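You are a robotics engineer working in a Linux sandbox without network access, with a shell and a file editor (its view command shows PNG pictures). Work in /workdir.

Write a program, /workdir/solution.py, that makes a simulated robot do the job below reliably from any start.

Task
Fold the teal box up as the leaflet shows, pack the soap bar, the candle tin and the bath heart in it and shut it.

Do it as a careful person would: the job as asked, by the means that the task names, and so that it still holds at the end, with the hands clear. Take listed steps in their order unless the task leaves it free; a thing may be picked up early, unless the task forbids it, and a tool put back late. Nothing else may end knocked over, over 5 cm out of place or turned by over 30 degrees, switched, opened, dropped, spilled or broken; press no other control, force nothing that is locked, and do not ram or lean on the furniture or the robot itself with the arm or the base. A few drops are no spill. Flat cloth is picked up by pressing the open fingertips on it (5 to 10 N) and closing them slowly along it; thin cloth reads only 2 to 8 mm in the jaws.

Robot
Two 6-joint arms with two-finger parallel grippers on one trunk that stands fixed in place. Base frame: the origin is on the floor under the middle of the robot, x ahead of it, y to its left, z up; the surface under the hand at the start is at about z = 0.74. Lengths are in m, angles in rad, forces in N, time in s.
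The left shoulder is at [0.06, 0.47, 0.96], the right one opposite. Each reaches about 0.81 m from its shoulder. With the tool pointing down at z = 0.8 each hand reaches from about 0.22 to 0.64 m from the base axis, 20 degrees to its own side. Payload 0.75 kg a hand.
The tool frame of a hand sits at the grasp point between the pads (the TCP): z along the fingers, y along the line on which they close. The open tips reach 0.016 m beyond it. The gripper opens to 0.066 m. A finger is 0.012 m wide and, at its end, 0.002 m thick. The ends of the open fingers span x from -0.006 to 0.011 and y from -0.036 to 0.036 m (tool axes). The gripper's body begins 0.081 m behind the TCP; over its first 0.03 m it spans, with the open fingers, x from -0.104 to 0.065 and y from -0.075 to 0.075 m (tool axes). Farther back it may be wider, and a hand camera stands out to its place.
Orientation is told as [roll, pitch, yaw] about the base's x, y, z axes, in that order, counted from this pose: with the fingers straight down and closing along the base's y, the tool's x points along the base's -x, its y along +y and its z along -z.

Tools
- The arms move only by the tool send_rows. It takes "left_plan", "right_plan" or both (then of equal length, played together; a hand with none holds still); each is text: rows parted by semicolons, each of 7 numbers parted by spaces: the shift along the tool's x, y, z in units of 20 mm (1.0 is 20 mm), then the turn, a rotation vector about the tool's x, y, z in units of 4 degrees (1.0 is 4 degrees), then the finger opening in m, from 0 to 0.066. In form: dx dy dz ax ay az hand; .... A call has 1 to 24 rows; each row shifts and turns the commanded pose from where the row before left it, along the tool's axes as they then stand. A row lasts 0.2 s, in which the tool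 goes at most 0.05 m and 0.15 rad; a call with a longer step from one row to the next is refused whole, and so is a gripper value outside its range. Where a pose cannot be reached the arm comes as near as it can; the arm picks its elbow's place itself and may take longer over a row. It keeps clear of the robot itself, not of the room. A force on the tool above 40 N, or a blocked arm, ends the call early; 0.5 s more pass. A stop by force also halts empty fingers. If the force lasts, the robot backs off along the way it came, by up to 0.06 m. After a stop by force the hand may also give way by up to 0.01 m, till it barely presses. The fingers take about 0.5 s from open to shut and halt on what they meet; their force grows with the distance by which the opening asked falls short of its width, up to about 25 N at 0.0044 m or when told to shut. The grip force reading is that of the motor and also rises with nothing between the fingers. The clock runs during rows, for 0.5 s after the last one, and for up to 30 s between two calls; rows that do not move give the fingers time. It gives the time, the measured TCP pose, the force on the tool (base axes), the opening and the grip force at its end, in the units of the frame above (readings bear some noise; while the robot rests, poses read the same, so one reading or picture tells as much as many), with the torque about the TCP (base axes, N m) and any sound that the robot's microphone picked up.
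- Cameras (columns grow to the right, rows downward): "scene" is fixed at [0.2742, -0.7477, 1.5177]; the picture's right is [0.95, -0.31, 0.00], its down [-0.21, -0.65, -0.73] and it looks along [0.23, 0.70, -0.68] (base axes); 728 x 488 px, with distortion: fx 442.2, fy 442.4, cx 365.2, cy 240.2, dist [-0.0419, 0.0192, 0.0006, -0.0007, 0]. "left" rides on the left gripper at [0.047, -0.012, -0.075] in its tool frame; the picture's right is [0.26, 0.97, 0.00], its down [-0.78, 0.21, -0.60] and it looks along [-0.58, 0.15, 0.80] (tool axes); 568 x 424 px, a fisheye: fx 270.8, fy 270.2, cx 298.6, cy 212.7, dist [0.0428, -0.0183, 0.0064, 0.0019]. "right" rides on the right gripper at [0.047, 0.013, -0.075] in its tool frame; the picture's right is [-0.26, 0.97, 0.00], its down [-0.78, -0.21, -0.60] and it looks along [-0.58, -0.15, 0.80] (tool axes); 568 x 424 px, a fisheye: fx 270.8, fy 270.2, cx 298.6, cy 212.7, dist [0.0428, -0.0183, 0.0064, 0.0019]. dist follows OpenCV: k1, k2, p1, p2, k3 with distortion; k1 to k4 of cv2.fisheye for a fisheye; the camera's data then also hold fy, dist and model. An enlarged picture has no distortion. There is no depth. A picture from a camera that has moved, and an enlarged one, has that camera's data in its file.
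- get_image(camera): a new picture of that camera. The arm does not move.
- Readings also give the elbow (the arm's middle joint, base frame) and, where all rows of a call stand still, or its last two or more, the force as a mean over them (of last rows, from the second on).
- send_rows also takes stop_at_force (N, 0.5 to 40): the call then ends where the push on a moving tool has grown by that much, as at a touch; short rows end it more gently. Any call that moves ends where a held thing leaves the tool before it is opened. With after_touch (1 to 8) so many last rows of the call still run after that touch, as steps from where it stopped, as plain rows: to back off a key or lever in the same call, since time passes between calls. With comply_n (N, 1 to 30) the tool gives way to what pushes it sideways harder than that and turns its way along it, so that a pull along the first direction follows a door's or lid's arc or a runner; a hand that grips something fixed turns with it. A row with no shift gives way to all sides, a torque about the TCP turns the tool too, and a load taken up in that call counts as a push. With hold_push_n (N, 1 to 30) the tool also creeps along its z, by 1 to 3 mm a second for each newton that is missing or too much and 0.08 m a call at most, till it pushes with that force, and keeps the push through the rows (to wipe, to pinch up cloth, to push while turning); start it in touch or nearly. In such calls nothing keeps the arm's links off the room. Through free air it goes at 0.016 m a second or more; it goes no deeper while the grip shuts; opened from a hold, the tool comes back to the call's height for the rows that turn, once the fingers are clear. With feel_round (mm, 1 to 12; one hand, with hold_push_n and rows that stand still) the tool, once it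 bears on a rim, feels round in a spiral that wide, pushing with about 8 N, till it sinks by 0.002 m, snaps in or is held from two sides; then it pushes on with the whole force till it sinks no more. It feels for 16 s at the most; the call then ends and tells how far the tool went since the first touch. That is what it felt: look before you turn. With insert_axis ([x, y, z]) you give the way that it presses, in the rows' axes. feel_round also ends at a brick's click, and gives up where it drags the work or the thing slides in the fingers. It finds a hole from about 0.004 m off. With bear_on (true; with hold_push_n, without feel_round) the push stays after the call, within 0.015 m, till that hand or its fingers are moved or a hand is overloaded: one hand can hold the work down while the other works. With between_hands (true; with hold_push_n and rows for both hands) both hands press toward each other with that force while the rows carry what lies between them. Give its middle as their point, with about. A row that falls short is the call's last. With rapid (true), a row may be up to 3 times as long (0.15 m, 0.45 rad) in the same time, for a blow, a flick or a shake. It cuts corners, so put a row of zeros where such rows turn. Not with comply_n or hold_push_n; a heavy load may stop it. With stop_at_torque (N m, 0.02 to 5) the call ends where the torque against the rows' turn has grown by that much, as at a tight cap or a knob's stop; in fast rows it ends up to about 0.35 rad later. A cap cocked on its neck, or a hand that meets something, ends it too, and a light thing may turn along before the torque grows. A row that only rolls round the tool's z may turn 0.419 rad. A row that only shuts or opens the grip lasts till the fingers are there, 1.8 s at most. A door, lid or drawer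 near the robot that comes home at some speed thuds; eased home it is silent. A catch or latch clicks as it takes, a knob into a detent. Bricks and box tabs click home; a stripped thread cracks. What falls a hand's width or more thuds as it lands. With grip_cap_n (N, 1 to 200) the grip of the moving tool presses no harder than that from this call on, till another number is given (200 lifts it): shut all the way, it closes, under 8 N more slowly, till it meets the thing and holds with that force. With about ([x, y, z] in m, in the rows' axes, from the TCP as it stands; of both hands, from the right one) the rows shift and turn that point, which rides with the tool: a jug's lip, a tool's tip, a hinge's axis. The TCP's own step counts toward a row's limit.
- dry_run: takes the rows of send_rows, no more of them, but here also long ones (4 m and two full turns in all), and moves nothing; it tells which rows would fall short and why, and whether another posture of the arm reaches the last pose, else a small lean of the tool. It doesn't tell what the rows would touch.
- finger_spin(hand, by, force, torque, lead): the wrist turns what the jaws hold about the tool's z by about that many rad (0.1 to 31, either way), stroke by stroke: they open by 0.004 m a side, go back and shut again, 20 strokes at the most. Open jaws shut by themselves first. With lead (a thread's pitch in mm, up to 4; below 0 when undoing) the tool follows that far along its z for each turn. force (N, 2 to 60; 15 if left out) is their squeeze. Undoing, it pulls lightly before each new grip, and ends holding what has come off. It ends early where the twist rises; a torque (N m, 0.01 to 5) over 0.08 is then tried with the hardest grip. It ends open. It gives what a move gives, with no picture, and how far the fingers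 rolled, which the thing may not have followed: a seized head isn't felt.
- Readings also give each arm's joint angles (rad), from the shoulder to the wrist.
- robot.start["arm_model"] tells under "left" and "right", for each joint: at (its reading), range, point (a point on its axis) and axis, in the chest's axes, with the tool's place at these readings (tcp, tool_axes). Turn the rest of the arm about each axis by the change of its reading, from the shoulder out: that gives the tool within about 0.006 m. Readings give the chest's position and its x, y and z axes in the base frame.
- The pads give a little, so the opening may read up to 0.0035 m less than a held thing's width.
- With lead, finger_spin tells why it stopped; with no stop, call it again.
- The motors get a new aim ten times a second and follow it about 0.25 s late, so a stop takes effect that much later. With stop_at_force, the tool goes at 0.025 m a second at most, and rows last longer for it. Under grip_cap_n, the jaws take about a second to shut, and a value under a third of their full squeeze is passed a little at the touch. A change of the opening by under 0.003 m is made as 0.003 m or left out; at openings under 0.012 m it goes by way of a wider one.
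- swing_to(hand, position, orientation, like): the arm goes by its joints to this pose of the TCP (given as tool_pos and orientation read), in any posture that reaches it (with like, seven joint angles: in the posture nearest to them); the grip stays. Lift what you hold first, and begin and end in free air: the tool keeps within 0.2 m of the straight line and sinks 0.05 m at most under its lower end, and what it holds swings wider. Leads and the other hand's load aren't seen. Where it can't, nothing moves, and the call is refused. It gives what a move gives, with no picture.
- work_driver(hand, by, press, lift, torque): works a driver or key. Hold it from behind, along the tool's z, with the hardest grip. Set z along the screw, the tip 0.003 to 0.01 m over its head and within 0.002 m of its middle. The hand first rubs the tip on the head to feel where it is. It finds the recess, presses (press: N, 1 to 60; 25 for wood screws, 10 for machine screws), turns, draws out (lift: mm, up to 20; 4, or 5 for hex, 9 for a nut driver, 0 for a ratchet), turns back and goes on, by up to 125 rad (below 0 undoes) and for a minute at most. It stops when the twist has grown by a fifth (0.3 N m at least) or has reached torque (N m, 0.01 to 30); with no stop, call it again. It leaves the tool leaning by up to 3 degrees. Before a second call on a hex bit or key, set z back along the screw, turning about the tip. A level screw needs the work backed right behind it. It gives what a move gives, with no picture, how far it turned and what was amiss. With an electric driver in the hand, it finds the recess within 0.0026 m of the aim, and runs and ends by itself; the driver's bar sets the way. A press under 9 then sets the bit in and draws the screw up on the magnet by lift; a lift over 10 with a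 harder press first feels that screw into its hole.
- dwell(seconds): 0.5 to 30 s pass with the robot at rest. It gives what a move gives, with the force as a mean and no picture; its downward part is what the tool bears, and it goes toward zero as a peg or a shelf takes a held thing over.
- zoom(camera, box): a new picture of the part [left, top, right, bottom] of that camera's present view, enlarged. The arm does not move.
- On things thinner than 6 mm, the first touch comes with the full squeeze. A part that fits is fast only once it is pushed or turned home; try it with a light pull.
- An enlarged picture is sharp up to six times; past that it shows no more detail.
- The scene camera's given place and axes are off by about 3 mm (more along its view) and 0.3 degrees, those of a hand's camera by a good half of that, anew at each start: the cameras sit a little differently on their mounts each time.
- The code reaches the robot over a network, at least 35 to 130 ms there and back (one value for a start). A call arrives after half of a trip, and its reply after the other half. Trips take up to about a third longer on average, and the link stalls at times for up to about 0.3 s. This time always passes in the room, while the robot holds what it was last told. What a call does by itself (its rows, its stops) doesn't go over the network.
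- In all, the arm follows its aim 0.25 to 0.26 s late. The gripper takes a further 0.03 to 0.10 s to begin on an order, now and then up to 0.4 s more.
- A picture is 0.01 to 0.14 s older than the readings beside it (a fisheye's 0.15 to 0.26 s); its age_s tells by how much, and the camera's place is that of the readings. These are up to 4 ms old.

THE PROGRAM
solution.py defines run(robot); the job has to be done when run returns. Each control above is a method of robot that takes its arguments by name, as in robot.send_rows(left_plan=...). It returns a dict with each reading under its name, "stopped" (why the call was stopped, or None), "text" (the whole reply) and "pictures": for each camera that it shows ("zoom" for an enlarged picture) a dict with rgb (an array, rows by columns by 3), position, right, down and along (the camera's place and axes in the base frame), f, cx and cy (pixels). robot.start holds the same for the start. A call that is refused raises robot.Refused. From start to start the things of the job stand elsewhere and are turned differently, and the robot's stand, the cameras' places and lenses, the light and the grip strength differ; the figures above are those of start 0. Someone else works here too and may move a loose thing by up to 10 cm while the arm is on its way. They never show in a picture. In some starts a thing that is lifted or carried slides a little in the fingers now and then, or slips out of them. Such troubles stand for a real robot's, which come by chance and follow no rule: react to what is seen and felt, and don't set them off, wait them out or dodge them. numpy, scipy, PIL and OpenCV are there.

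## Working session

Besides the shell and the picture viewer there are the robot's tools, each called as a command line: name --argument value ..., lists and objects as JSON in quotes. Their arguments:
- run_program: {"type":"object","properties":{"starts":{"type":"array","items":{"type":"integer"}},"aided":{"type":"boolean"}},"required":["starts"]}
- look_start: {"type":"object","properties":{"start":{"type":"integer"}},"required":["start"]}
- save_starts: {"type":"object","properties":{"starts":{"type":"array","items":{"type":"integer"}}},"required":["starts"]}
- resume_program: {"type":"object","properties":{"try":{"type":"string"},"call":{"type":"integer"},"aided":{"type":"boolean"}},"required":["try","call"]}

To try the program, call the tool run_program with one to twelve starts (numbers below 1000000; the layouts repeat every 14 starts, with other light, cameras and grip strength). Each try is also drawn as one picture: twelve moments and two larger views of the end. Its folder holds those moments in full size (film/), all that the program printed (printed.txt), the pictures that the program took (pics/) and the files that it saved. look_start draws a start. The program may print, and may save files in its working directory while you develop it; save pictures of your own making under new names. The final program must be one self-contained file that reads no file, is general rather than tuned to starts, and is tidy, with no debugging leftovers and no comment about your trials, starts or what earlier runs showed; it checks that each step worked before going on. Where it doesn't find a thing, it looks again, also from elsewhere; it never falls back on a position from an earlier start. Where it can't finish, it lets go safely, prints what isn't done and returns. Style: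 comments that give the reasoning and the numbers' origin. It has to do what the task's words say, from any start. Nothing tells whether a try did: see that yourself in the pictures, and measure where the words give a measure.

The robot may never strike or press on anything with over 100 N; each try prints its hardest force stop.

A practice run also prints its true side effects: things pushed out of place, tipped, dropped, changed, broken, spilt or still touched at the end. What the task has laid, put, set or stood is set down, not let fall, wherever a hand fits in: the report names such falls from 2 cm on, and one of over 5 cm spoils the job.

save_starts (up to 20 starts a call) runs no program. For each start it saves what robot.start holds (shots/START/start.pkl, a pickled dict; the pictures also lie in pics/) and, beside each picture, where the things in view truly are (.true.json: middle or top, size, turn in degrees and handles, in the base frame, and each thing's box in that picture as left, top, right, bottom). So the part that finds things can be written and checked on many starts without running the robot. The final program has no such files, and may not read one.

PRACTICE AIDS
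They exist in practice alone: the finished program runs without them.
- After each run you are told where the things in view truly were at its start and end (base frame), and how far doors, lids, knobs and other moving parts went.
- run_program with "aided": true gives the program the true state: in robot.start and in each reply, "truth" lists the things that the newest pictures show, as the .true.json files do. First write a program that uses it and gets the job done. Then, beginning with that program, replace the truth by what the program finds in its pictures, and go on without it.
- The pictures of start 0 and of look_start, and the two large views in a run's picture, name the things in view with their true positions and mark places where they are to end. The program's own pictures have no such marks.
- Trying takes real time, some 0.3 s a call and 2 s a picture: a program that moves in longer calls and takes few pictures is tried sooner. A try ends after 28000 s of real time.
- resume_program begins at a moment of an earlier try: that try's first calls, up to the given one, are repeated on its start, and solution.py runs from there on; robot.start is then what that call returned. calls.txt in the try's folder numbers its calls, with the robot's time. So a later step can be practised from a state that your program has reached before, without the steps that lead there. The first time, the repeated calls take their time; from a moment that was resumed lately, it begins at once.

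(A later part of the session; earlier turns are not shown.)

```bash
cd /workdir; sed -n 72,121p solution.py; sed -n 990,1427p solution.py
```

```text
class Pose(NamedTuple):
    """A goal for a hand: TCP, tool axes, finger opening, and the force and torque that it is to exert there."""
    p: np.ndarray
    R: np.ndarray
    gap: float = 0.
    load: np.ndarray = np.zeros(6)

    def moved(self, shift):
        """Shifted, and without load."""
        return Pose(self.p + shift, self.R, self.gap)

    def above(self, height):
        return self.moved(UP * height)

    def slack(self):
        return self.above(0)

    def opened(self, gap):
        return self._replace(gap=gap)

    def pushing(self, point, force):
        return self._replace(load=self.load + np.r_[force, np.cross(point - self.p, force)])

    def towards(self, goal, part):
        return Pose(self.p + part * (goal.p - self.p), self.R @ turn(part * turn_of(self.R.T @ goal.R)),
                    self.gap + part * (goal.gap - self.gap), self.load + part * (goal.load - self.load))

    def apart(self, goal):
        """Distance and angle to another pose."""
        return np.linalg.norm(goal.p - self.p), np.linalg.norm(turn_of(self.R.T @ goal.R))


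def pointing(heading, lean, roll=0.):
    """Tool axes with the fingers leaning from straight down towards a compass heading."""
    return turn(UP * np.radians(heading)) @ turn([0, -np.radians(lean), 0]) @ HANGING @ turn(UP * np.radians(roll))


def closing(line, lean=0., flip=1, down=-UP):
    """Tool axes that close along a line; the fingers point `down` as far as they can, then lean about that line."""
    y = unit(line) * flip
    z = turn(unit(line) * np.radians(lean)) @ unit(down - y * (y @ down))
    return np.c_[np.cross(y, z), y, z]


def tip_at(point, R, gap=0., pad=None):
    """Pose with the middle of the finger ends at a point; with `pad`, the end of the finger that faces that way."""
    offset = R @ [TIP_X, 0, TIP]
    if pad is not None:
        offset = offset - R[:, 1] * np.sign(R[:, 1] @ pad) * gap / 2
    return Pose(point - offset, R, gap)
BODY = np.array([[0, -55, -98, 22], [0, -18, -98, 22], [0, 18, -98, 22], [0, 55, -98, 22], [0, 0, -140, 44],
                 [0, 0, -190, 38], [-85, 16, -103, 30], [-85, -16, -103, 30], [-45, 0, -112, 26],
                 [47, 0, -80, 18]]) / 1000
FINGERS, BULK = np.s_[:8], np.s_[8:]
STAND = 0.175, 0.833     # the robot's own base plate overhangs the table up to this x, and is this high
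LEANS = range(-45, 46, 5)
# Where the floor's middle should lie: the far side wall is in reach only with the blank drawn in, and the near one
# is clear of the robot's base plate only with it pushed out again.
DRAWN_IN, PUSHED_OUT = 0.35, 0.385
# Room for the blank and the fingers round it, and for a hand behind the lid: (half width, least v, greatest v) in mm.
WORK_AREA, BEHIND_LID = [(137, -147, 310), (88, -215, 358)], (80, 358, 480)


def shoulder(hand):
    return np.array([0.06, 0.47 * SIGN[hand], 0.96])


class Reach:
    """An arm along a path: its joint angles in closed form (elbow up, wrist down) and balls round hand and forearm."""

    def __init__(self, hand, path, held=0.):
        p, R, gap = (np.array([pose[k] for pose in path]) for k in range(3))
        wrist = p - HAND * R[:, :, 2]
        x, y, z = (wrist - shoulder(hand)).T
        self.stretch = np.sqrt(x * x + y * y + z * z)
        d = np.clip(self.stretch, 0.1, UPPER_ARM + FOREARM - 1e-5)
        heading, slope = np.arctan2(y, x), np.arctan2(np.hypot(x, y), z)
        upper = slope - np.arccos((UPPER_ARM ** 2 + d * d - FOREARM ** 2) / (2 * UPPER_ARM * d))
        fore = slope + np.arccos((FOREARM ** 2 + d * d - UPPER_ARM ** 2) / (2 * FOREARM * d))
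        M = np.einsum('nji,njk->nik', Rotation.from_euler('ZY', np.c_[heading, fore]).as_matrix(), R)
        s = -SIGN[hand]
        self.q = np.c_[s * heading, upper - KINK, fore - upper + KINK, s * np.arctan2(M[:, 1, 2], M[:, 0, 2]),
                       np.arccos(np.clip(M[:, 2, 2], -1, 1)), s * np.arctan2(M[:, 2, 1], -M[:, 2, 0])]
        elbow = shoulder(hand) + UPPER_ARM * np.c_[np.sin(upper) * np.cos(heading), np.sin(upper) * np.sin(heading),
                                                   np.cos(upper)]
        balls = np.tile(np.vstack([FINGER, FINGER * [1, -1, 1, 1], BODY] + [[0, 0, 0, held]] * (held > 0)),
                        (len(p), 1, 1))
        balls[:, FINGERS, 1] += np.outer(gap / 2, np.repeat([1, -1], 4))
        forearm = wrist[:, None] + np.array([0.17, 0.34, 0.5, 0.7])[:, None] * (elbow - wrist)[:, None]
        self.centres = np.concatenate([p[:, None] + np.einsum('nij,nkj->nki', R, balls[..., :3]), forearm], 1)
        self.radii = np.r_[balls[0, :, 3], [0.036] * 4]

    def gap(self, distance, part=np.s_[:]):
        """At each pose, the least room to something that is given by its distance function."""
        return (distance(self.centres[:, part]) - self.radii[part]).min(1)

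    def gap_to_arm(self, arm):
        """The least room to another arm, wherever each is on its path."""
        apart = cdist(self.centres.reshape(-1, 3), arm.centres.reshape(-1, 3))
        return (apart - np.tile(self.radii, len(self.q))[:, None] - np.tile(arm.radii, len(arm.q))).min()


def from_table(points):
    return points[..., 2] - TABLE


def from_stand(points):
    return np.linalg.norm(np.maximum(points[..., ::2] - STAND, 0), axis=-1)


def worry(margin):
    """0 with a margin of 1 or more; it grows as the margin shrinks, and leaps where the limit is passed."""
    return max(0, 1 - margin) ** 2 + 5 * (margin < 0)


def finger_ways(hand, point, leans=(0, 10, 20, 30, 40, 50, 58)):
    """Ways to point shut fingers at a point, each with how much it is disliked: upright and unrolled is best."""
    ahead = compass(point - shoulder(hand))
    return [(abs(lean) / 150 + abs(roll) / 1000, pointing(ahead + aside, lean, roll)) for lean in leans
            for aside in ((-40, -20, 0, 20, 40) if lean else (-30, 0, 30)) for roll in (0, 90, -90, 160, -160)]


def flat_ways(direction, rolls):
    """Ways to lay shut fingers about along a direction, as flat as the wrist allows."""
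    return [(abs(aside) / 100 + (58 - lean) / 50, pointing(compass(direction) + aside, lean, roll))
            for aside in range(-30, 31, 15) for lean in (50, 58) for roll in rolls]


def grip_ways(places, dear):
    """Ways to set the jaws across a crease, (mm along it, lean, flip); a lean of `dear` degrees is disliked by 1."""
    return [(abs(lean) / dear + 0.1 * k, (along, lean, flip))
            for k, along in enumerate(places) for lean in LEANS for flip in (1, -1)]


class Option(NamedTuple):
    dislike: float
    path: list       # some poses that stand for the whole move
    choice: object


class Planner:
    """Chooses among ways to do a move, and routes through the air, with what is known of the table."""

    def __init__(self, rig):
        self.rig, self.arms = rig, rig.arms
        self.box = Box([0.4, 0, 0])
        self.leaflet = self.table = None
        self.gifts = {}       # name: Find
        self.lid_hand = self.front_hand = None
        self.near = 1         # the sign of u on the robot's side of the box
        self.stations = {}
        self.wary = 0.        # extra room for the base plate

    def assign_hands(self):
        self.lid_hand = 'left' if self.box.axes('floor')[1, 1] > 0 else 'right'
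        self.front_hand, self.near = other(self.lid_hand), -SIGN[self.lid_hand]
        self.stations = {x: self.choose_station(x) for x in (DRAWN_IN, PUSHED_OUT)}

    def on_table(self, points):
        """How far points lie inside the table's edges."""
        return sample(self.table, ((points - GRID[0, 0]) / CELL)[..., 1::-1])

    def from_leaflet(self, points):
        return self.leaflet.distance(points) if self.leaflet else np.ones(points.shape[:-1])

    def from_gifts(self, points, leave_out=()):
        nearest = np.ones(points.shape[:-1])
        for name in self.gifts.keys() - set(leave_out):
            offset, gift = points - self.gifts[name].point, GIFTS[name]
            beyond = np.linalg.norm(offset[..., :2], axis=-1) - gift.radius, offset[..., 2] - gift.height
            nearest = np.minimum(nearest, np.hypot(*np.maximum(beyond, 0)))
        return nearest

    # ------------------------------------------------------------ room on the table

    def choose_station(self, x):
        """The pose nearest to x, square to the robot, with the blank clear of the leaflet and well on the table."""
        square = self.box.pose[2] + wrap((0 if self.lid_hand == 'left' else np.pi) - self.box.pose[2])
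        # When the box is pushed out, its far side wall is up, with the ears splayed outward.
        far = 'RL'[self.near > 0]
        raised = {'side' + far: 90, 'front ear' + far: -40, 'back ear' + far: -40}
        shape = Box([0, 0, 0], raised if x > DRAWN_IN else {})

        def cost(change):
            box = shape.placed([x + change[0], change[1] - 0.015 * SIGN[self.lid_hand], square + np.radians(change[2])])
            supported = self.on_table(np.array([box.at('floor', 60 * self.near, v) for v in (-60, 60)])).min()
            cramped = PUSHED_OUT - box.at('floor', 0, 60)[0] if x > DRAWN_IN else 0
            return (np.square(np.divide(change, (0.015, 0.03, 6))).sum() + 300 * max(0, 0.02 - supported, cramped)
                    + 500 * max(0, 0.02 - self.from_leaflet(box.corners()).min())), box.pose

        changes = itertools.product(np.arange(-0.05, 0.051, 0.005), (-0.02, 0, 0.02), range(-9, 10, 3))
        return min(map(cost, changes), key=lambda x: x[0])[1]

    def in_the_way(self, name, point, boxes, spare=0.):
        """Whether a gift lies where the blank or the hands need room, with the box at these places and at its last."""
        last = self.box.placed(self.stations[PUSHED_OUT])
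        for box, (half, low, high) in [*itertools.product([*boxes, last], WORK_AREA), (last, BEHIND_LID)]:
            u, v = box.local(point)
            if np.hypot(max(0, abs(u) - half), max(0, low - v, v - high)) / 1000 < GIFTS[name].radius + 0.025 + spare:
                return True
        return False

    def is_free(self, name, spot, room):
        """Whether a gift can stand at a spot with so much room to the other gifts, the box and the table's edge."""
        room += GIFTS[name].radius
        return min(self.from_gifts(spot, (name,)), self.box.distance(spot), self.on_table(spot),
                   self.from_leaflet(spot), spot[0] - STAND[0]) > room

    # ------------------------------------------------------------ choosing among poses

    def margins(self, hand, path, box=None, touch=(), avoid=None):
        """How far a path keeps from each limit: 1 is ample, 0 is at the limit. The fingers may meet `touch`."""
        arm, wide, box = Reach(hand, path), Reach(hand, [pose.opened(OPEN) for pose in path]), box or self.box
        q = np.degrees(arm.q)
        lying = [name for name in PANELS if box.axes(name)[2, 2] > 0.95]
        margins = {
            'stretched arm': (0.600 - arm.stretch.max()) / 0.025,
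            'straight wrist': (q[:, 4].min() - 12) / 14,
            'bent wrist': (121 - q[:, 4].max()) / 10,
            'rolled wrist': (170 - np.abs(q[:, [3, 5]]).max()) / 20,
            'wrist flip': (150 - np.abs(np.diff(q, axis=0)).max(initial=0)) / 60,
            'shoulder': (67 - q[:, 1].max()) / 8,
            'table': (arm.gap(from_table, BULK).min() - 0.003) / 0.015,
            # The robot's own guard against touching itself reckons with open fingers.
            'stand': (wide.gap(from_stand).min() - 0.015 - self.wary) / 0.016,
            'leaflet': (arm.gap(self.from_leaflet).min() - 0.005) / 0.02,
            'gifts': (arm.gap(lambda x: self.from_gifts(x, touch)).min() + 0.002) / 0.008,
            'box': (arm.gap(box.distance, BULK).min() - 0.003) / 0.015,
            'box at fingers': (arm.gap(lambda x: box.distance(x, [*lying, *touch]), FINGERS).min() + 0.001) / 0.008}
        if avoid:
            margins['other arm'] = (arm.gap_to_arm(Reach(other(hand), avoid)) - 0.012) / 0.025
        return margins

    def cost(self, hand, option, *limits, **named):
        return option.dislike + sum(map(worry, self.margins(hand, option.path, *limits, **named).values()))

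    def best(self, hand, options, *limits, **named):
        return min(options, key=lambda option: self.cost(hand, option, *limits, **named)).choice

    def best_pair(self, hand, options, helpers, box=None, touch=(), helper_touch=()):
        """A choice for one hand and one for the other that keep clear of each other."""
        lists = []
        for who, candidates, may_touch in ((hand, options, touch), (other(hand), helpers, helper_touch)):
            ranked = sorted(((self.cost(who, x, box, may_touch), x) for x in candidates), key=lambda x: x[0])
            lists.append([(cost, Reach(who, option.path), option.choice) for cost, option in ranked[:60]])
        a, b = min(itertools.product(*lists),
                   key=lambda x: x[0][0] + x[1][0] + worry((x[0][1].gap_to_arm(x[1][1]) - 0.012) / 0.025))
        return a[2], b[2]

    # ------------------------------------------------------------ through the air

    def home(self, hand):
        """High over the box's end, with the camera looking along the box between the open fingers."""
        over_lid = self.box.axes('floor')[1, 1] * SIGN[hand] > 0
        y, z = (0.21, 1.0) if not over_lid else (0.28, 1.0) if self.box['back'] < 20 else (0.38, 1.05)
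        return Pose(np.array([0.36, y * SIGN[hand], z]), pointing(-97 * SIGN[hand], 5), OPEN)

    def joint_line(self, start, goal):
        """Poses for both hands from one pair to another, straight in joint space."""
        q = {hand: Reach(hand, [start[hand], goal[hand]]).q for hand in HANDS}
        parts = np.linspace(0, 1, int(max(np.abs(b - a).max() for a, b in q.values()) / 0.09) + 2)[1:-1]
        return {hand: [(goal[hand] if np.allclose(a, b) else self.arms[hand].chain.pose(a + (b - a) * part))
                       .opened(start[hand].gap + (goal[hand].gap - start[hand].gap) * part) for part in parts]
                + [goal[hand]] for hand, (a, b) in q.items()}

    def room(self, paths, moving, held):
        """At each step: the room between the hands, and from each moving hand to all else."""
        left, right = arms = [Reach(hand, paths[hand], held * (hand in moving)) for hand in HANDS]
        between = np.linalg.norm(left.centres[:, :, None] - right.centres[:, None], axis=-1)
        rooms = [(between - left.radii[:, None] - right.radii).min((1, 2)) - 0.012]
        for hand, arm in zip(HANDS, arms):
            if hand in moving:
                rooms += [arm.gap(from_stand) - 0.008, arm.gap(self.from_leaflet) - 0.008, arm.gap(from_table),
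                          arm.gap(self.from_gifts), arm.gap(self.box.distance)]
        return np.array(rooms).T

    def detours(self, now, end, moving):
        """Lists of stops on the way from one pair of poses to another, the simplest first."""
        yield []
        for hand in moving:
            yield [{**now, hand: end[hand]}]
        for height in (0.13, 0.18, 0.24):
            yield [{**poses, **{hand: poses[hand].above(max(0, TABLE + height - poses[hand].p[2])) for hand in moving}}
                   for poses in (now, end)]
        homes = {hand: self.home(hand).opened(now[hand].gap) for hand in moving}
        for hand in moving:
            yield [{**now, hand: homes[hand]}, {**end, hand: homes[hand]}]
        yield [{**now, **homes}]
        for shift in itertools.product((0, 0.08, -0.08, 0.16), (0, 0.1, -0.1), (0.04, 0.1, 0.16)):
            yield [{**now, **{hand: now[hand].towards(end[hand], 0.5).moved(np.multiply(shift, [1, SIGN[hand], 1]))
                              for hand in moving}}]

    def route(self, goals, held=0.):
        """The first route that keeps 6 mm clear of everything, or as clear as its ends allow; else the clearest."""
        now = {hand: arm.goal() for hand, arm in self.arms.items()}
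        end, moving, routes = {**now, **goals}, list(goals), []
        for stops in self.detours(now, end, moving):
            if any(Reach(hand, [stop[hand]]).stretch[0] > 0.6 for stop in stops for hand in moving):
                continue
            legs = [self.joint_line(a, b) for a, b in zip([now] + stops, stops + [end])]
            paths = {hand: [now[hand]] + [pose for leg in legs for pose in leg[hand]] for hand in HANDS}
            room = self.room(paths, moving, held)
            points = np.array([[pose.p for pose in paths[hand]] for hand in moving])
            from_start, from_end = (np.linalg.norm(points - points[:, [k]], axis=-1).min(0)[:, None] for k in (0, -1))
            wanted = np.minimum(0.006, np.minimum(room[0] + 0.3 * from_start, room[-1] + 0.3 * from_end))
            routes.append(((wanted - room).max(), legs))
            if routes[-1][0] < 0.002:
                break
        return min(routes, key=lambda route: route[0])


    def travel(self, goals, held=0.):
        lack, legs = self.route(goals, held)
        if lack > 0.02:
            raise Trouble('there is no clear way for the hands')
        for leg in legs:
            paths = {}
            for hand in goals:
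                now, end = self.arms[hand].goal(), leg[hand][-1]
                if sum(now.apart(end)) + abs(now.gap - end.gap) > 0.001:
                    paths[hand] = leg[hand]
            if paths:
                # A hand camera's picture is a quarter of a second old, so the hand has to have settled by then.
                self.rig.move(paths, speed=0.22, spin=0.7, rest=leg is legs[-1], carrying=held > 0)

    def park(self):
        """Both hands up from their work and home."""
        low = {hand: arm.goal().above(TABLE + 0.106 - arm.goal().p[2]) for hand, arm in self.arms.items()
               if arm.goal().p[2] < TABLE + 0.1}
        if low:
            self.rig.move(low, speed=0.15, learn=False)
        self.travel({hand: self.home(hand) for hand in HANDS})


# ---------------------------------------------------------------- keeping track

# Looks at the flat blank that set every joint differently: (x, y) from its middle, z, heading, lean, roll.
CALIBRATION = [(-0.04, 0.15, 0.90, 40, 10, 0), (-0.04, 0.15, 0.84, 80, 30, -50), (0, 0.13, 0.83, 30, 30, 50),
               (-0.06, 0.16, 0.84, 60, 5, -70), (-0.02, 0.14, 0.82, 70, 20, 70), (-0.03, 0.14, 0.86, 50, 25, 0)]
# Further views of each hand's half of the table: x, y, z, heading, lean.
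SURVEY = [(0.36, 0.42, 1.0, 70, 5), (0.33, 0.30, 1.04, 0, 0), (0.45, 0.25, 1.04, 40, 0), (0.33, 0.14, 1.06, 20, 0),
          (0.36, 0.45, 1.04, -20, 0)]
LOCKED = {'front': 90, 'top': 87, 'inner': 93, 'sideL': 91, 'sideR': 91, 'front earL': 90, 'front earR': 90}


class Watcher(Planner):
    """Keeps what is believed about the box and the gifts in step with the pictures."""

    def __init__(self, rig):
        super().__init__(rig)
        self.expected = {}        # what the last operation should have done to the creases
        self.worked = set()       # creases that may no longer be flat
        self.locked = False       # whether the front wall's tabs are in their slots
        self.packed = {}          # name: (u, v) in the box
        self.alarms = 0

    def picture(self, name):
        view = self.rig.picture(name)
        if self.leaflet:
            view.ignore(self.leaflet.tiles())
        if 'candle tin' in self.gifts:
            view.hide(self.gifts['candle tin'].point, GIFTS['candle tin'])
        return view

    def calibrate(self, views):
        """Find the blank, and from views of it the true angles of the joints and the true places of the cameras."""
        sightings, box = [], None

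        def take_in(new):
            for view in new:
                view.posed(self.rig)
                sighting = box and (sight_blank(view, box) or sight_blank(view, search_box([view], box, 0.06, 8)))
                if not sighting:
                    # The blank lies across in front of the robot, its lid to the left or to the right.
                    both = [sight_blank(view, search_box([view], Box([0.38, 0, yaw]), 0.24, 88)) for yaw in (0, np.pi)]
                    sighting = max((x for x in both if x and x.support > 100), key=lambda x: x.support, default=None)
                sightings.extend([sighting] if sighting else [])
            return adjust(self.rig, sightings)[0] if sightings else None

        self.box = (box := take_in(views)) or self.box
        self.park()
        views += [self.rig.picture(name) for name in ('scene', *HANDS)]
        self.box = (box := take_in(views[-3:])) or self.box
        middle = np.clip(self.box.at('floor', 0, 50)[:2], [0.36, -0.08], [0.43, 0.08])
        for x, y, z, heading, lean, roll in CALIBRATION:
            self.rig.move({hand: Pose(np.r_[middle + [x, s * y], z], pointing(-s * heading, lean, s * roll), OPEN)
                           for hand, s in SIGN.items()}, speed=0.15, rest=1)
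            views += [self.rig.picture(hand) for hand in HANDS]
            box = take_in(views[-2:])
        if sightings:
            sightings = [x for x, misfit in zip(sightings, adjust(self.rig, sightings)[1]) if misfit < 3]
        if min(sum(x.view.name == hand for x in sightings) for hand in HANDS) < 5:
            raise Trouble('the flat blank was not seen well enough')
        self.box = adjust(self.rig, sightings)[0]
        for view in views:
            view.posed(self.rig)
        self.leaflet = find_leaflet(views[:6], self.box) or find_leaflet(views, self.box)
        for view in views if self.leaflet else ():
            view.ignore(self.leaflet.tiles())
        self.table = table_map(views)
        self.assign_hands()
        self.note_gifts(views[:6])

    def track(self, views, before):
        """The box that fits the views best: as the last operation should have left it, or else as it was."""
        names = [name for name in PANELS if name in self.expected]
        fixed = LOCKED if self.locked and self.rig.clicks else ()
        doubts = {name: 40 if name in names else 6 for name in PANELS if name in self.worked and name not in fixed}

        def fit(box):
            box = fit_box(views, box, {})
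            return fit_box(views, scan_creases(views, box, names * 2), doubts)

        def badness(box):
            return wrongness(views, box)

        box = fit(self.box)
        if badness(box) > 0.01:
            starts = [self.box, before]
            box = min([box, fit(before)] + [fit(search_box(views, x, 0.14, 40)) for x in starts], key=badness)
        if badness(box) > 0.01:
            names = list(doubts)
            box = min(box, fit(box), key=badness)
        if badness(box) > 0.05:
            box = min(box, fit(search_box(views, before, 0.3, 180)), key=badness)
        return box, badness(box)

    def look(self):
        """Bring the belief about the box and the gifts up to date."""
        before = self.box
        self.worked |= set(self.expected)
        self.box = self.box.folded(self.expected)
        self.park()
        views = [self.picture(hand) for hand in HANDS]
        box, wrong = self.track(views, before)
        for place in SURVEY[1:4]:
            if wrong > 0.025:
                self.box = box
                views = self.survey(place) + [self.picture('scene')]
                box, wrong = self.track(views, before)
                self.park()
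        if wrong > 0.05:
            raise Stuck('the box cannot be made out any more')
        self.expected = {}
        self.move_packed(box)
        self.note_gifts(views)

    def move_packed(self, box):
        self.box = box
        for name, spot in self.packed.items():
            self.gifts[name] = self.gifts[name]._replace(point=box.at('floor', *spot, 1.5))

    def survey(self, place):
        x, y, z, heading, lean = place
        self.travel({hand: Pose(np.r_[x, s * y, z], pointing(-s * heading, lean), OPEN) for hand, s in SIGN.items()})
        return [self.picture(hand) for hand in HANDS]

    def note_gifts(self, views):
        """Take over the nearest sight of each loose gift. Tells whether one has come near the box."""
        came = False
        for name in GIFTS.keys() - self.packed.keys():
            finds = [find_gift(view, name) for view in views]
            finds = [x for x in finds if x and (x.range < 0.45 or name not in self.gifts)]
            if finds:
                old, self.gifts[name] = self.gifts.get(name), min(finds, key=lambda x: x.range)
                moved = old is None or np.linalg.norm(old.point - self.gifts[name].point) > 0.02
                came |= moved and self.in_the_way(name, self.gifts[name].point, [self.box])
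        return came

    def find_gifts(self):
        self.note_gifts([self.picture('scene')])
        for place in SURVEY:
            if len(self.gifts) < len(GIFTS):
                self.note_gifts(self.survey(place))

    def approach(self, goals):
        """Travel to just before a touch, and make sure there that nothing has been moved meanwhile."""
        self.travel(goals)
        view = self.picture(max(goals, key=lambda hand: goals[hand].gap))
        self.check_box(view)
        if self.note_gifts([view]):
            raise Trouble('a gift has been moved')

    def check_box(self, view, tolerance=0.009):
        # After two false alarms in a row, the look from above that followed each of them is trusted.
        if self.alarms < 2 and wrongness([view], self.box, tolerance) > 0.012:
            self.alarms += 1
            raise Trouble('the box is not where it was')
```

```bash
cd /workdir; ls -d runs/080*; for d in runs/080*; do echo $d $(grep -m1 "fold the wing" $d/log.txt) '|' $(grep leaflet $d/log.txt | head -1) '|' $(grep -B1 -m1 "fold the wing" $d/log.txt | head -1 | cut -c1-50); done; sed -n '/fold the wing/,$p' runs/080_start129/log.txt | cut -c1-130 | grep -v pack | head -40; sed -n 296,371p solution.py; sed -n 986,990p solution.py
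```

```text
runs/080_start123
runs/080_start124
runs/080_start125
runs/080_start126
runs/080_start127
runs/080_start128
runs/080_start129
runs/080_start130
runs/080_start133
runs/080_start134
runs/080_start135
runs/080_start136
runs/080_start123 #282 fold the wingL | leaflet 634,87,8 | look #282 648s (377,-17,1.6) w0.000 front 91 top
runs/080_start124 #284 fold the wingR | leaflet 622,-206,8 | look #284 649s (385,12,179.9) w0.000 front 91 to
runs/080_start125 #285 fold the wingR | leaflet 564,28,-8 | look #285 689s (397,12,177.8) w0.000 front 91 to
runs/080_start126 #252 fold the wingR | leaflet 670,71,8 | look #252 619s (391,2,179.2) w0.000 front 91 top
runs/080_start127 #256 fold the wingR | leaflet 650,16,12 | look #256 604s (381,12,-178.4) w0.000 front 91 t
runs/080_start128 #257 fold the wingR | leaflet 636,-128,4 | look #257 619s (391,9,181.1) w0.000 front 90 top
runs/080_start129 #240 fold the wingL | leaflet 633,-16,0 | look #240 593s (376,-2,1.7) w0.000 front 89 top
runs/080_start130 #232 fold the wingR | leaflet 595,-44,11 | look #232 532s (376,10,179.3) w0.000 front 92 to
runs/080_start133 #234 fold the wingR | leaflet 670,-72,-3 | look #234 557s (384,23,178.8) w0.000 front 91 to
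runs/080_start134 #303 fold the wingR | leaflet 671,137,1 | look #303 693s (384,9,181.0) w0.000 front 92 top
runs/080_start135 #282 fold the wingR | leaflet 672,20,5 | look #282 656s (379,-3,180.6) w0.000 front 90 to
runs/080_start136 #276 fold the wingR | leaflet 690,-24,-9 | look #276 653s (378,0,181.5) w0.000 front 89 top
#240 fold the wingL 
   plan pry:1534 l stand=0.03
  look #252 617s (377,-2,2.0) w0.000 wL 18
#252 fold the wingL 
   plan sweep:1580 r box_at_fingers=0.08
  look #265 656s (373,-10,0.8) w0.000 wL 95
#265 fold the wingR 
  look #277 679s (371,-10,1.5) w0.001 wR 16
#277 fold the wingR 
  look #290 717s (373,-14,4.4) w0.001 wR 95
#290 fold the flap 
PRINT #297 Backing off: stopped in row 3 (left hand): the force on the tool passed its limit at 41 N (the readings are from after 
  look #303 742s (374,-13,4.4) w0.000 flap 2
#303 fold the flap 
  look #316 772s (375,-15,4.4) w0.000 flap 18
#316 fold the flap 
  look #327 799s (371,-23,4.7) w0.001 flap 69
#327 raise the back wall fold_back
  look #340 833s (369,-27,4.0) w0.000 back 15 lid 2
#340 raise the back wall fold_back
  look #354 869s (366,-30,3.9) w0.000 back 37 lid 8
PRINT #361 Backing off: the jaws missed the soap bar.
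  look #367 893s (366,-30,3.9) w0.000 candle(446,-470) bath(547,386) soap(531,316)
   plan carry:1990 l gifts=0.00
   plan carry:1999 l gifts=-0.09
  look #388 926s (365,-30,4.7) w0.000 candle(446,-470) bath(547,386) soap(388,-1)
  look #407 958s (365,-30,4.6) w0.000 bath(547,386) soap(388,-1) candle(322,-10)
PRINT #415 Backing off: the bath heart slipped out of the fingers.
  look #420 980s (364,-30,4.6) w0.000 soap(388,-1) candle(322,-11) bath(505,419)
  look #440 1012s (365,-30,4.6) w0.000 soap(388,-1) candle(322,-10) bath(349,-66)
#440 shut the lid 
  look #469 1080s (364,-33,4.2) w0.001 back 89 lid 89 flap 88
end #469 1080 s {('fold the sideR', 'preparing'): 3, 'fold the flap': 3}
            J[3:] *= 0.2
            step = np.linalg.solve(J.T @ J + 1e-5 * np.eye(6), J.T @ error)
            q = np.clip(q + step * min(1, 0.4 / np.abs(step).max()), *self.limits.T)
        return q, np.linalg.norm(error)


class Row(NamedTuple):
    command: Pose          # what the robot is told, in the frame of its own readings
    aim: np.ndarray        # the joint readings that this should lead to
    sense: np.ndarray      # the way each joint last turned
    load: np.ndarray


class Arm:
    """One arm's readings, and what is known of their errors."""

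    def __init__(self, start, hand):
        self.hand, self.chain = hand, Chain(start, hand)
        self.offset = np.zeros(6)     # true joint angles minus their readings
        self.mount = np.zeros(6)      # shift and turn of the camera on the hand
        self.sag = np.zeros(6)        # how far the joints have lately come to rest short of their command
        self.read(start)
        self.halt(OPEN)

    def read(self, reply):
        def get(name):
            return np.array(reply[f'{self.hand}_{name}'], float)
        self.reading = Pose(get('tool_pos'), Rotation.from_euler('xyz', get('orientation')).as_matrix() @ HANGING)
        # The pose is told more finely than the joint angles, so it is used to refine them.
        self.q = self.chain.inverse(self.reading, get('joint angles')[JOINTS], 4)[0]
        self.width, self.squeeze, self.force = float(get('gripper_width')), get('gripper_force'), get('contact_force')

    def halt(self, gap):
        """After a stop the robot's command is where the hand stands."""
        self.row = Row(self.reading.opened(gap), self.q, np.zeros(6), np.zeros(6))

    def tool(self):
        """Where the hand truly is."""
        return self.chain.pose(self.q + self.offset).opened(self.width)

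    def goal(self):
        """Where it was last sent."""
        return self.chain.pose(self.row.aim + self.offset)._replace(gap=self.row.command.gap, load=self.row.load)

    def lag(self):
        """How far the hand has stayed behind its goal, against the way that it pushes."""
        return (self.goal().p - self.tool().p) @ unit(self.row.load[:3])

    def tip(self, pad=None):
        tool = self.tool()
        return tool.p - tip_at(np.zeros(3), tool.R, tool.gap, pad).p

    def rows(self, poses):
        """Commands that lead the soft joints by their sag, by their friction and by what the wanted push bends."""
        aim, sense, rows = self.row.aim, self.row.sense, []
        resting = aim if self.row.load.any() else self.q
        for pose in poses:
            true, error = self.chain.inverse(pose, aim + self.offset)
            if error > 0.004:
                raise Trouble(f'the {self.hand} hand cannot reach its goal')
            aim = true - self.offset
            moving = np.abs(aim - resting) > 0.0006
            sense, resting = np.where(moving, np.sign(aim - resting), sense), np.where(moving, aim, resting)
            lead = self.sag + FRICTION * sense + self.chain.forward(true)[1].T @ pose.load / STIFFNESS
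            rows.append(Row(self.chain.pose(aim + lead).opened(np.clip(pose.gap, 0, OPEN)), aim, sense, pose.load))
        return rows

    def plan_text(self, rows):
        lines = []
        for a, b in zip([self.row] + rows, rows):
            a, b = a.command, b.command
            numbers = np.r_[a.R.T @ (b.p - a.p) / 0.02, np.degrees(turn_of(a.R.T @ b.R)) / 4, b.gap]
            lines.append(' '.join(f'{x:.5f}' for x in numbers))
        return '; '.join(lines)


# From arm_model: shoulder to elbow, elbow to wrist, wrist to TCP, and the angle of the upper arm's kink.
UPPER_ARM, FOREARM, HAND, KINK = 0.3058, 0.300, 0.200, 0.1958
# Balls (x, y, z, radius in the tool's axes) round a shut finger, and round the gripper's body and camera.
FINGER = np.array([[3, 2, 8, 7], [3, 5, -8, 11], [2, 9, -28, 17], [1, 13, -54, 26]]) / 1000
BODY = np.array([[0, -55, -98, 22], [0, -18, -98, 22], [0, 18, -98, 22], [0, 55, -98, 22], [0, 0, -140, 44],
```

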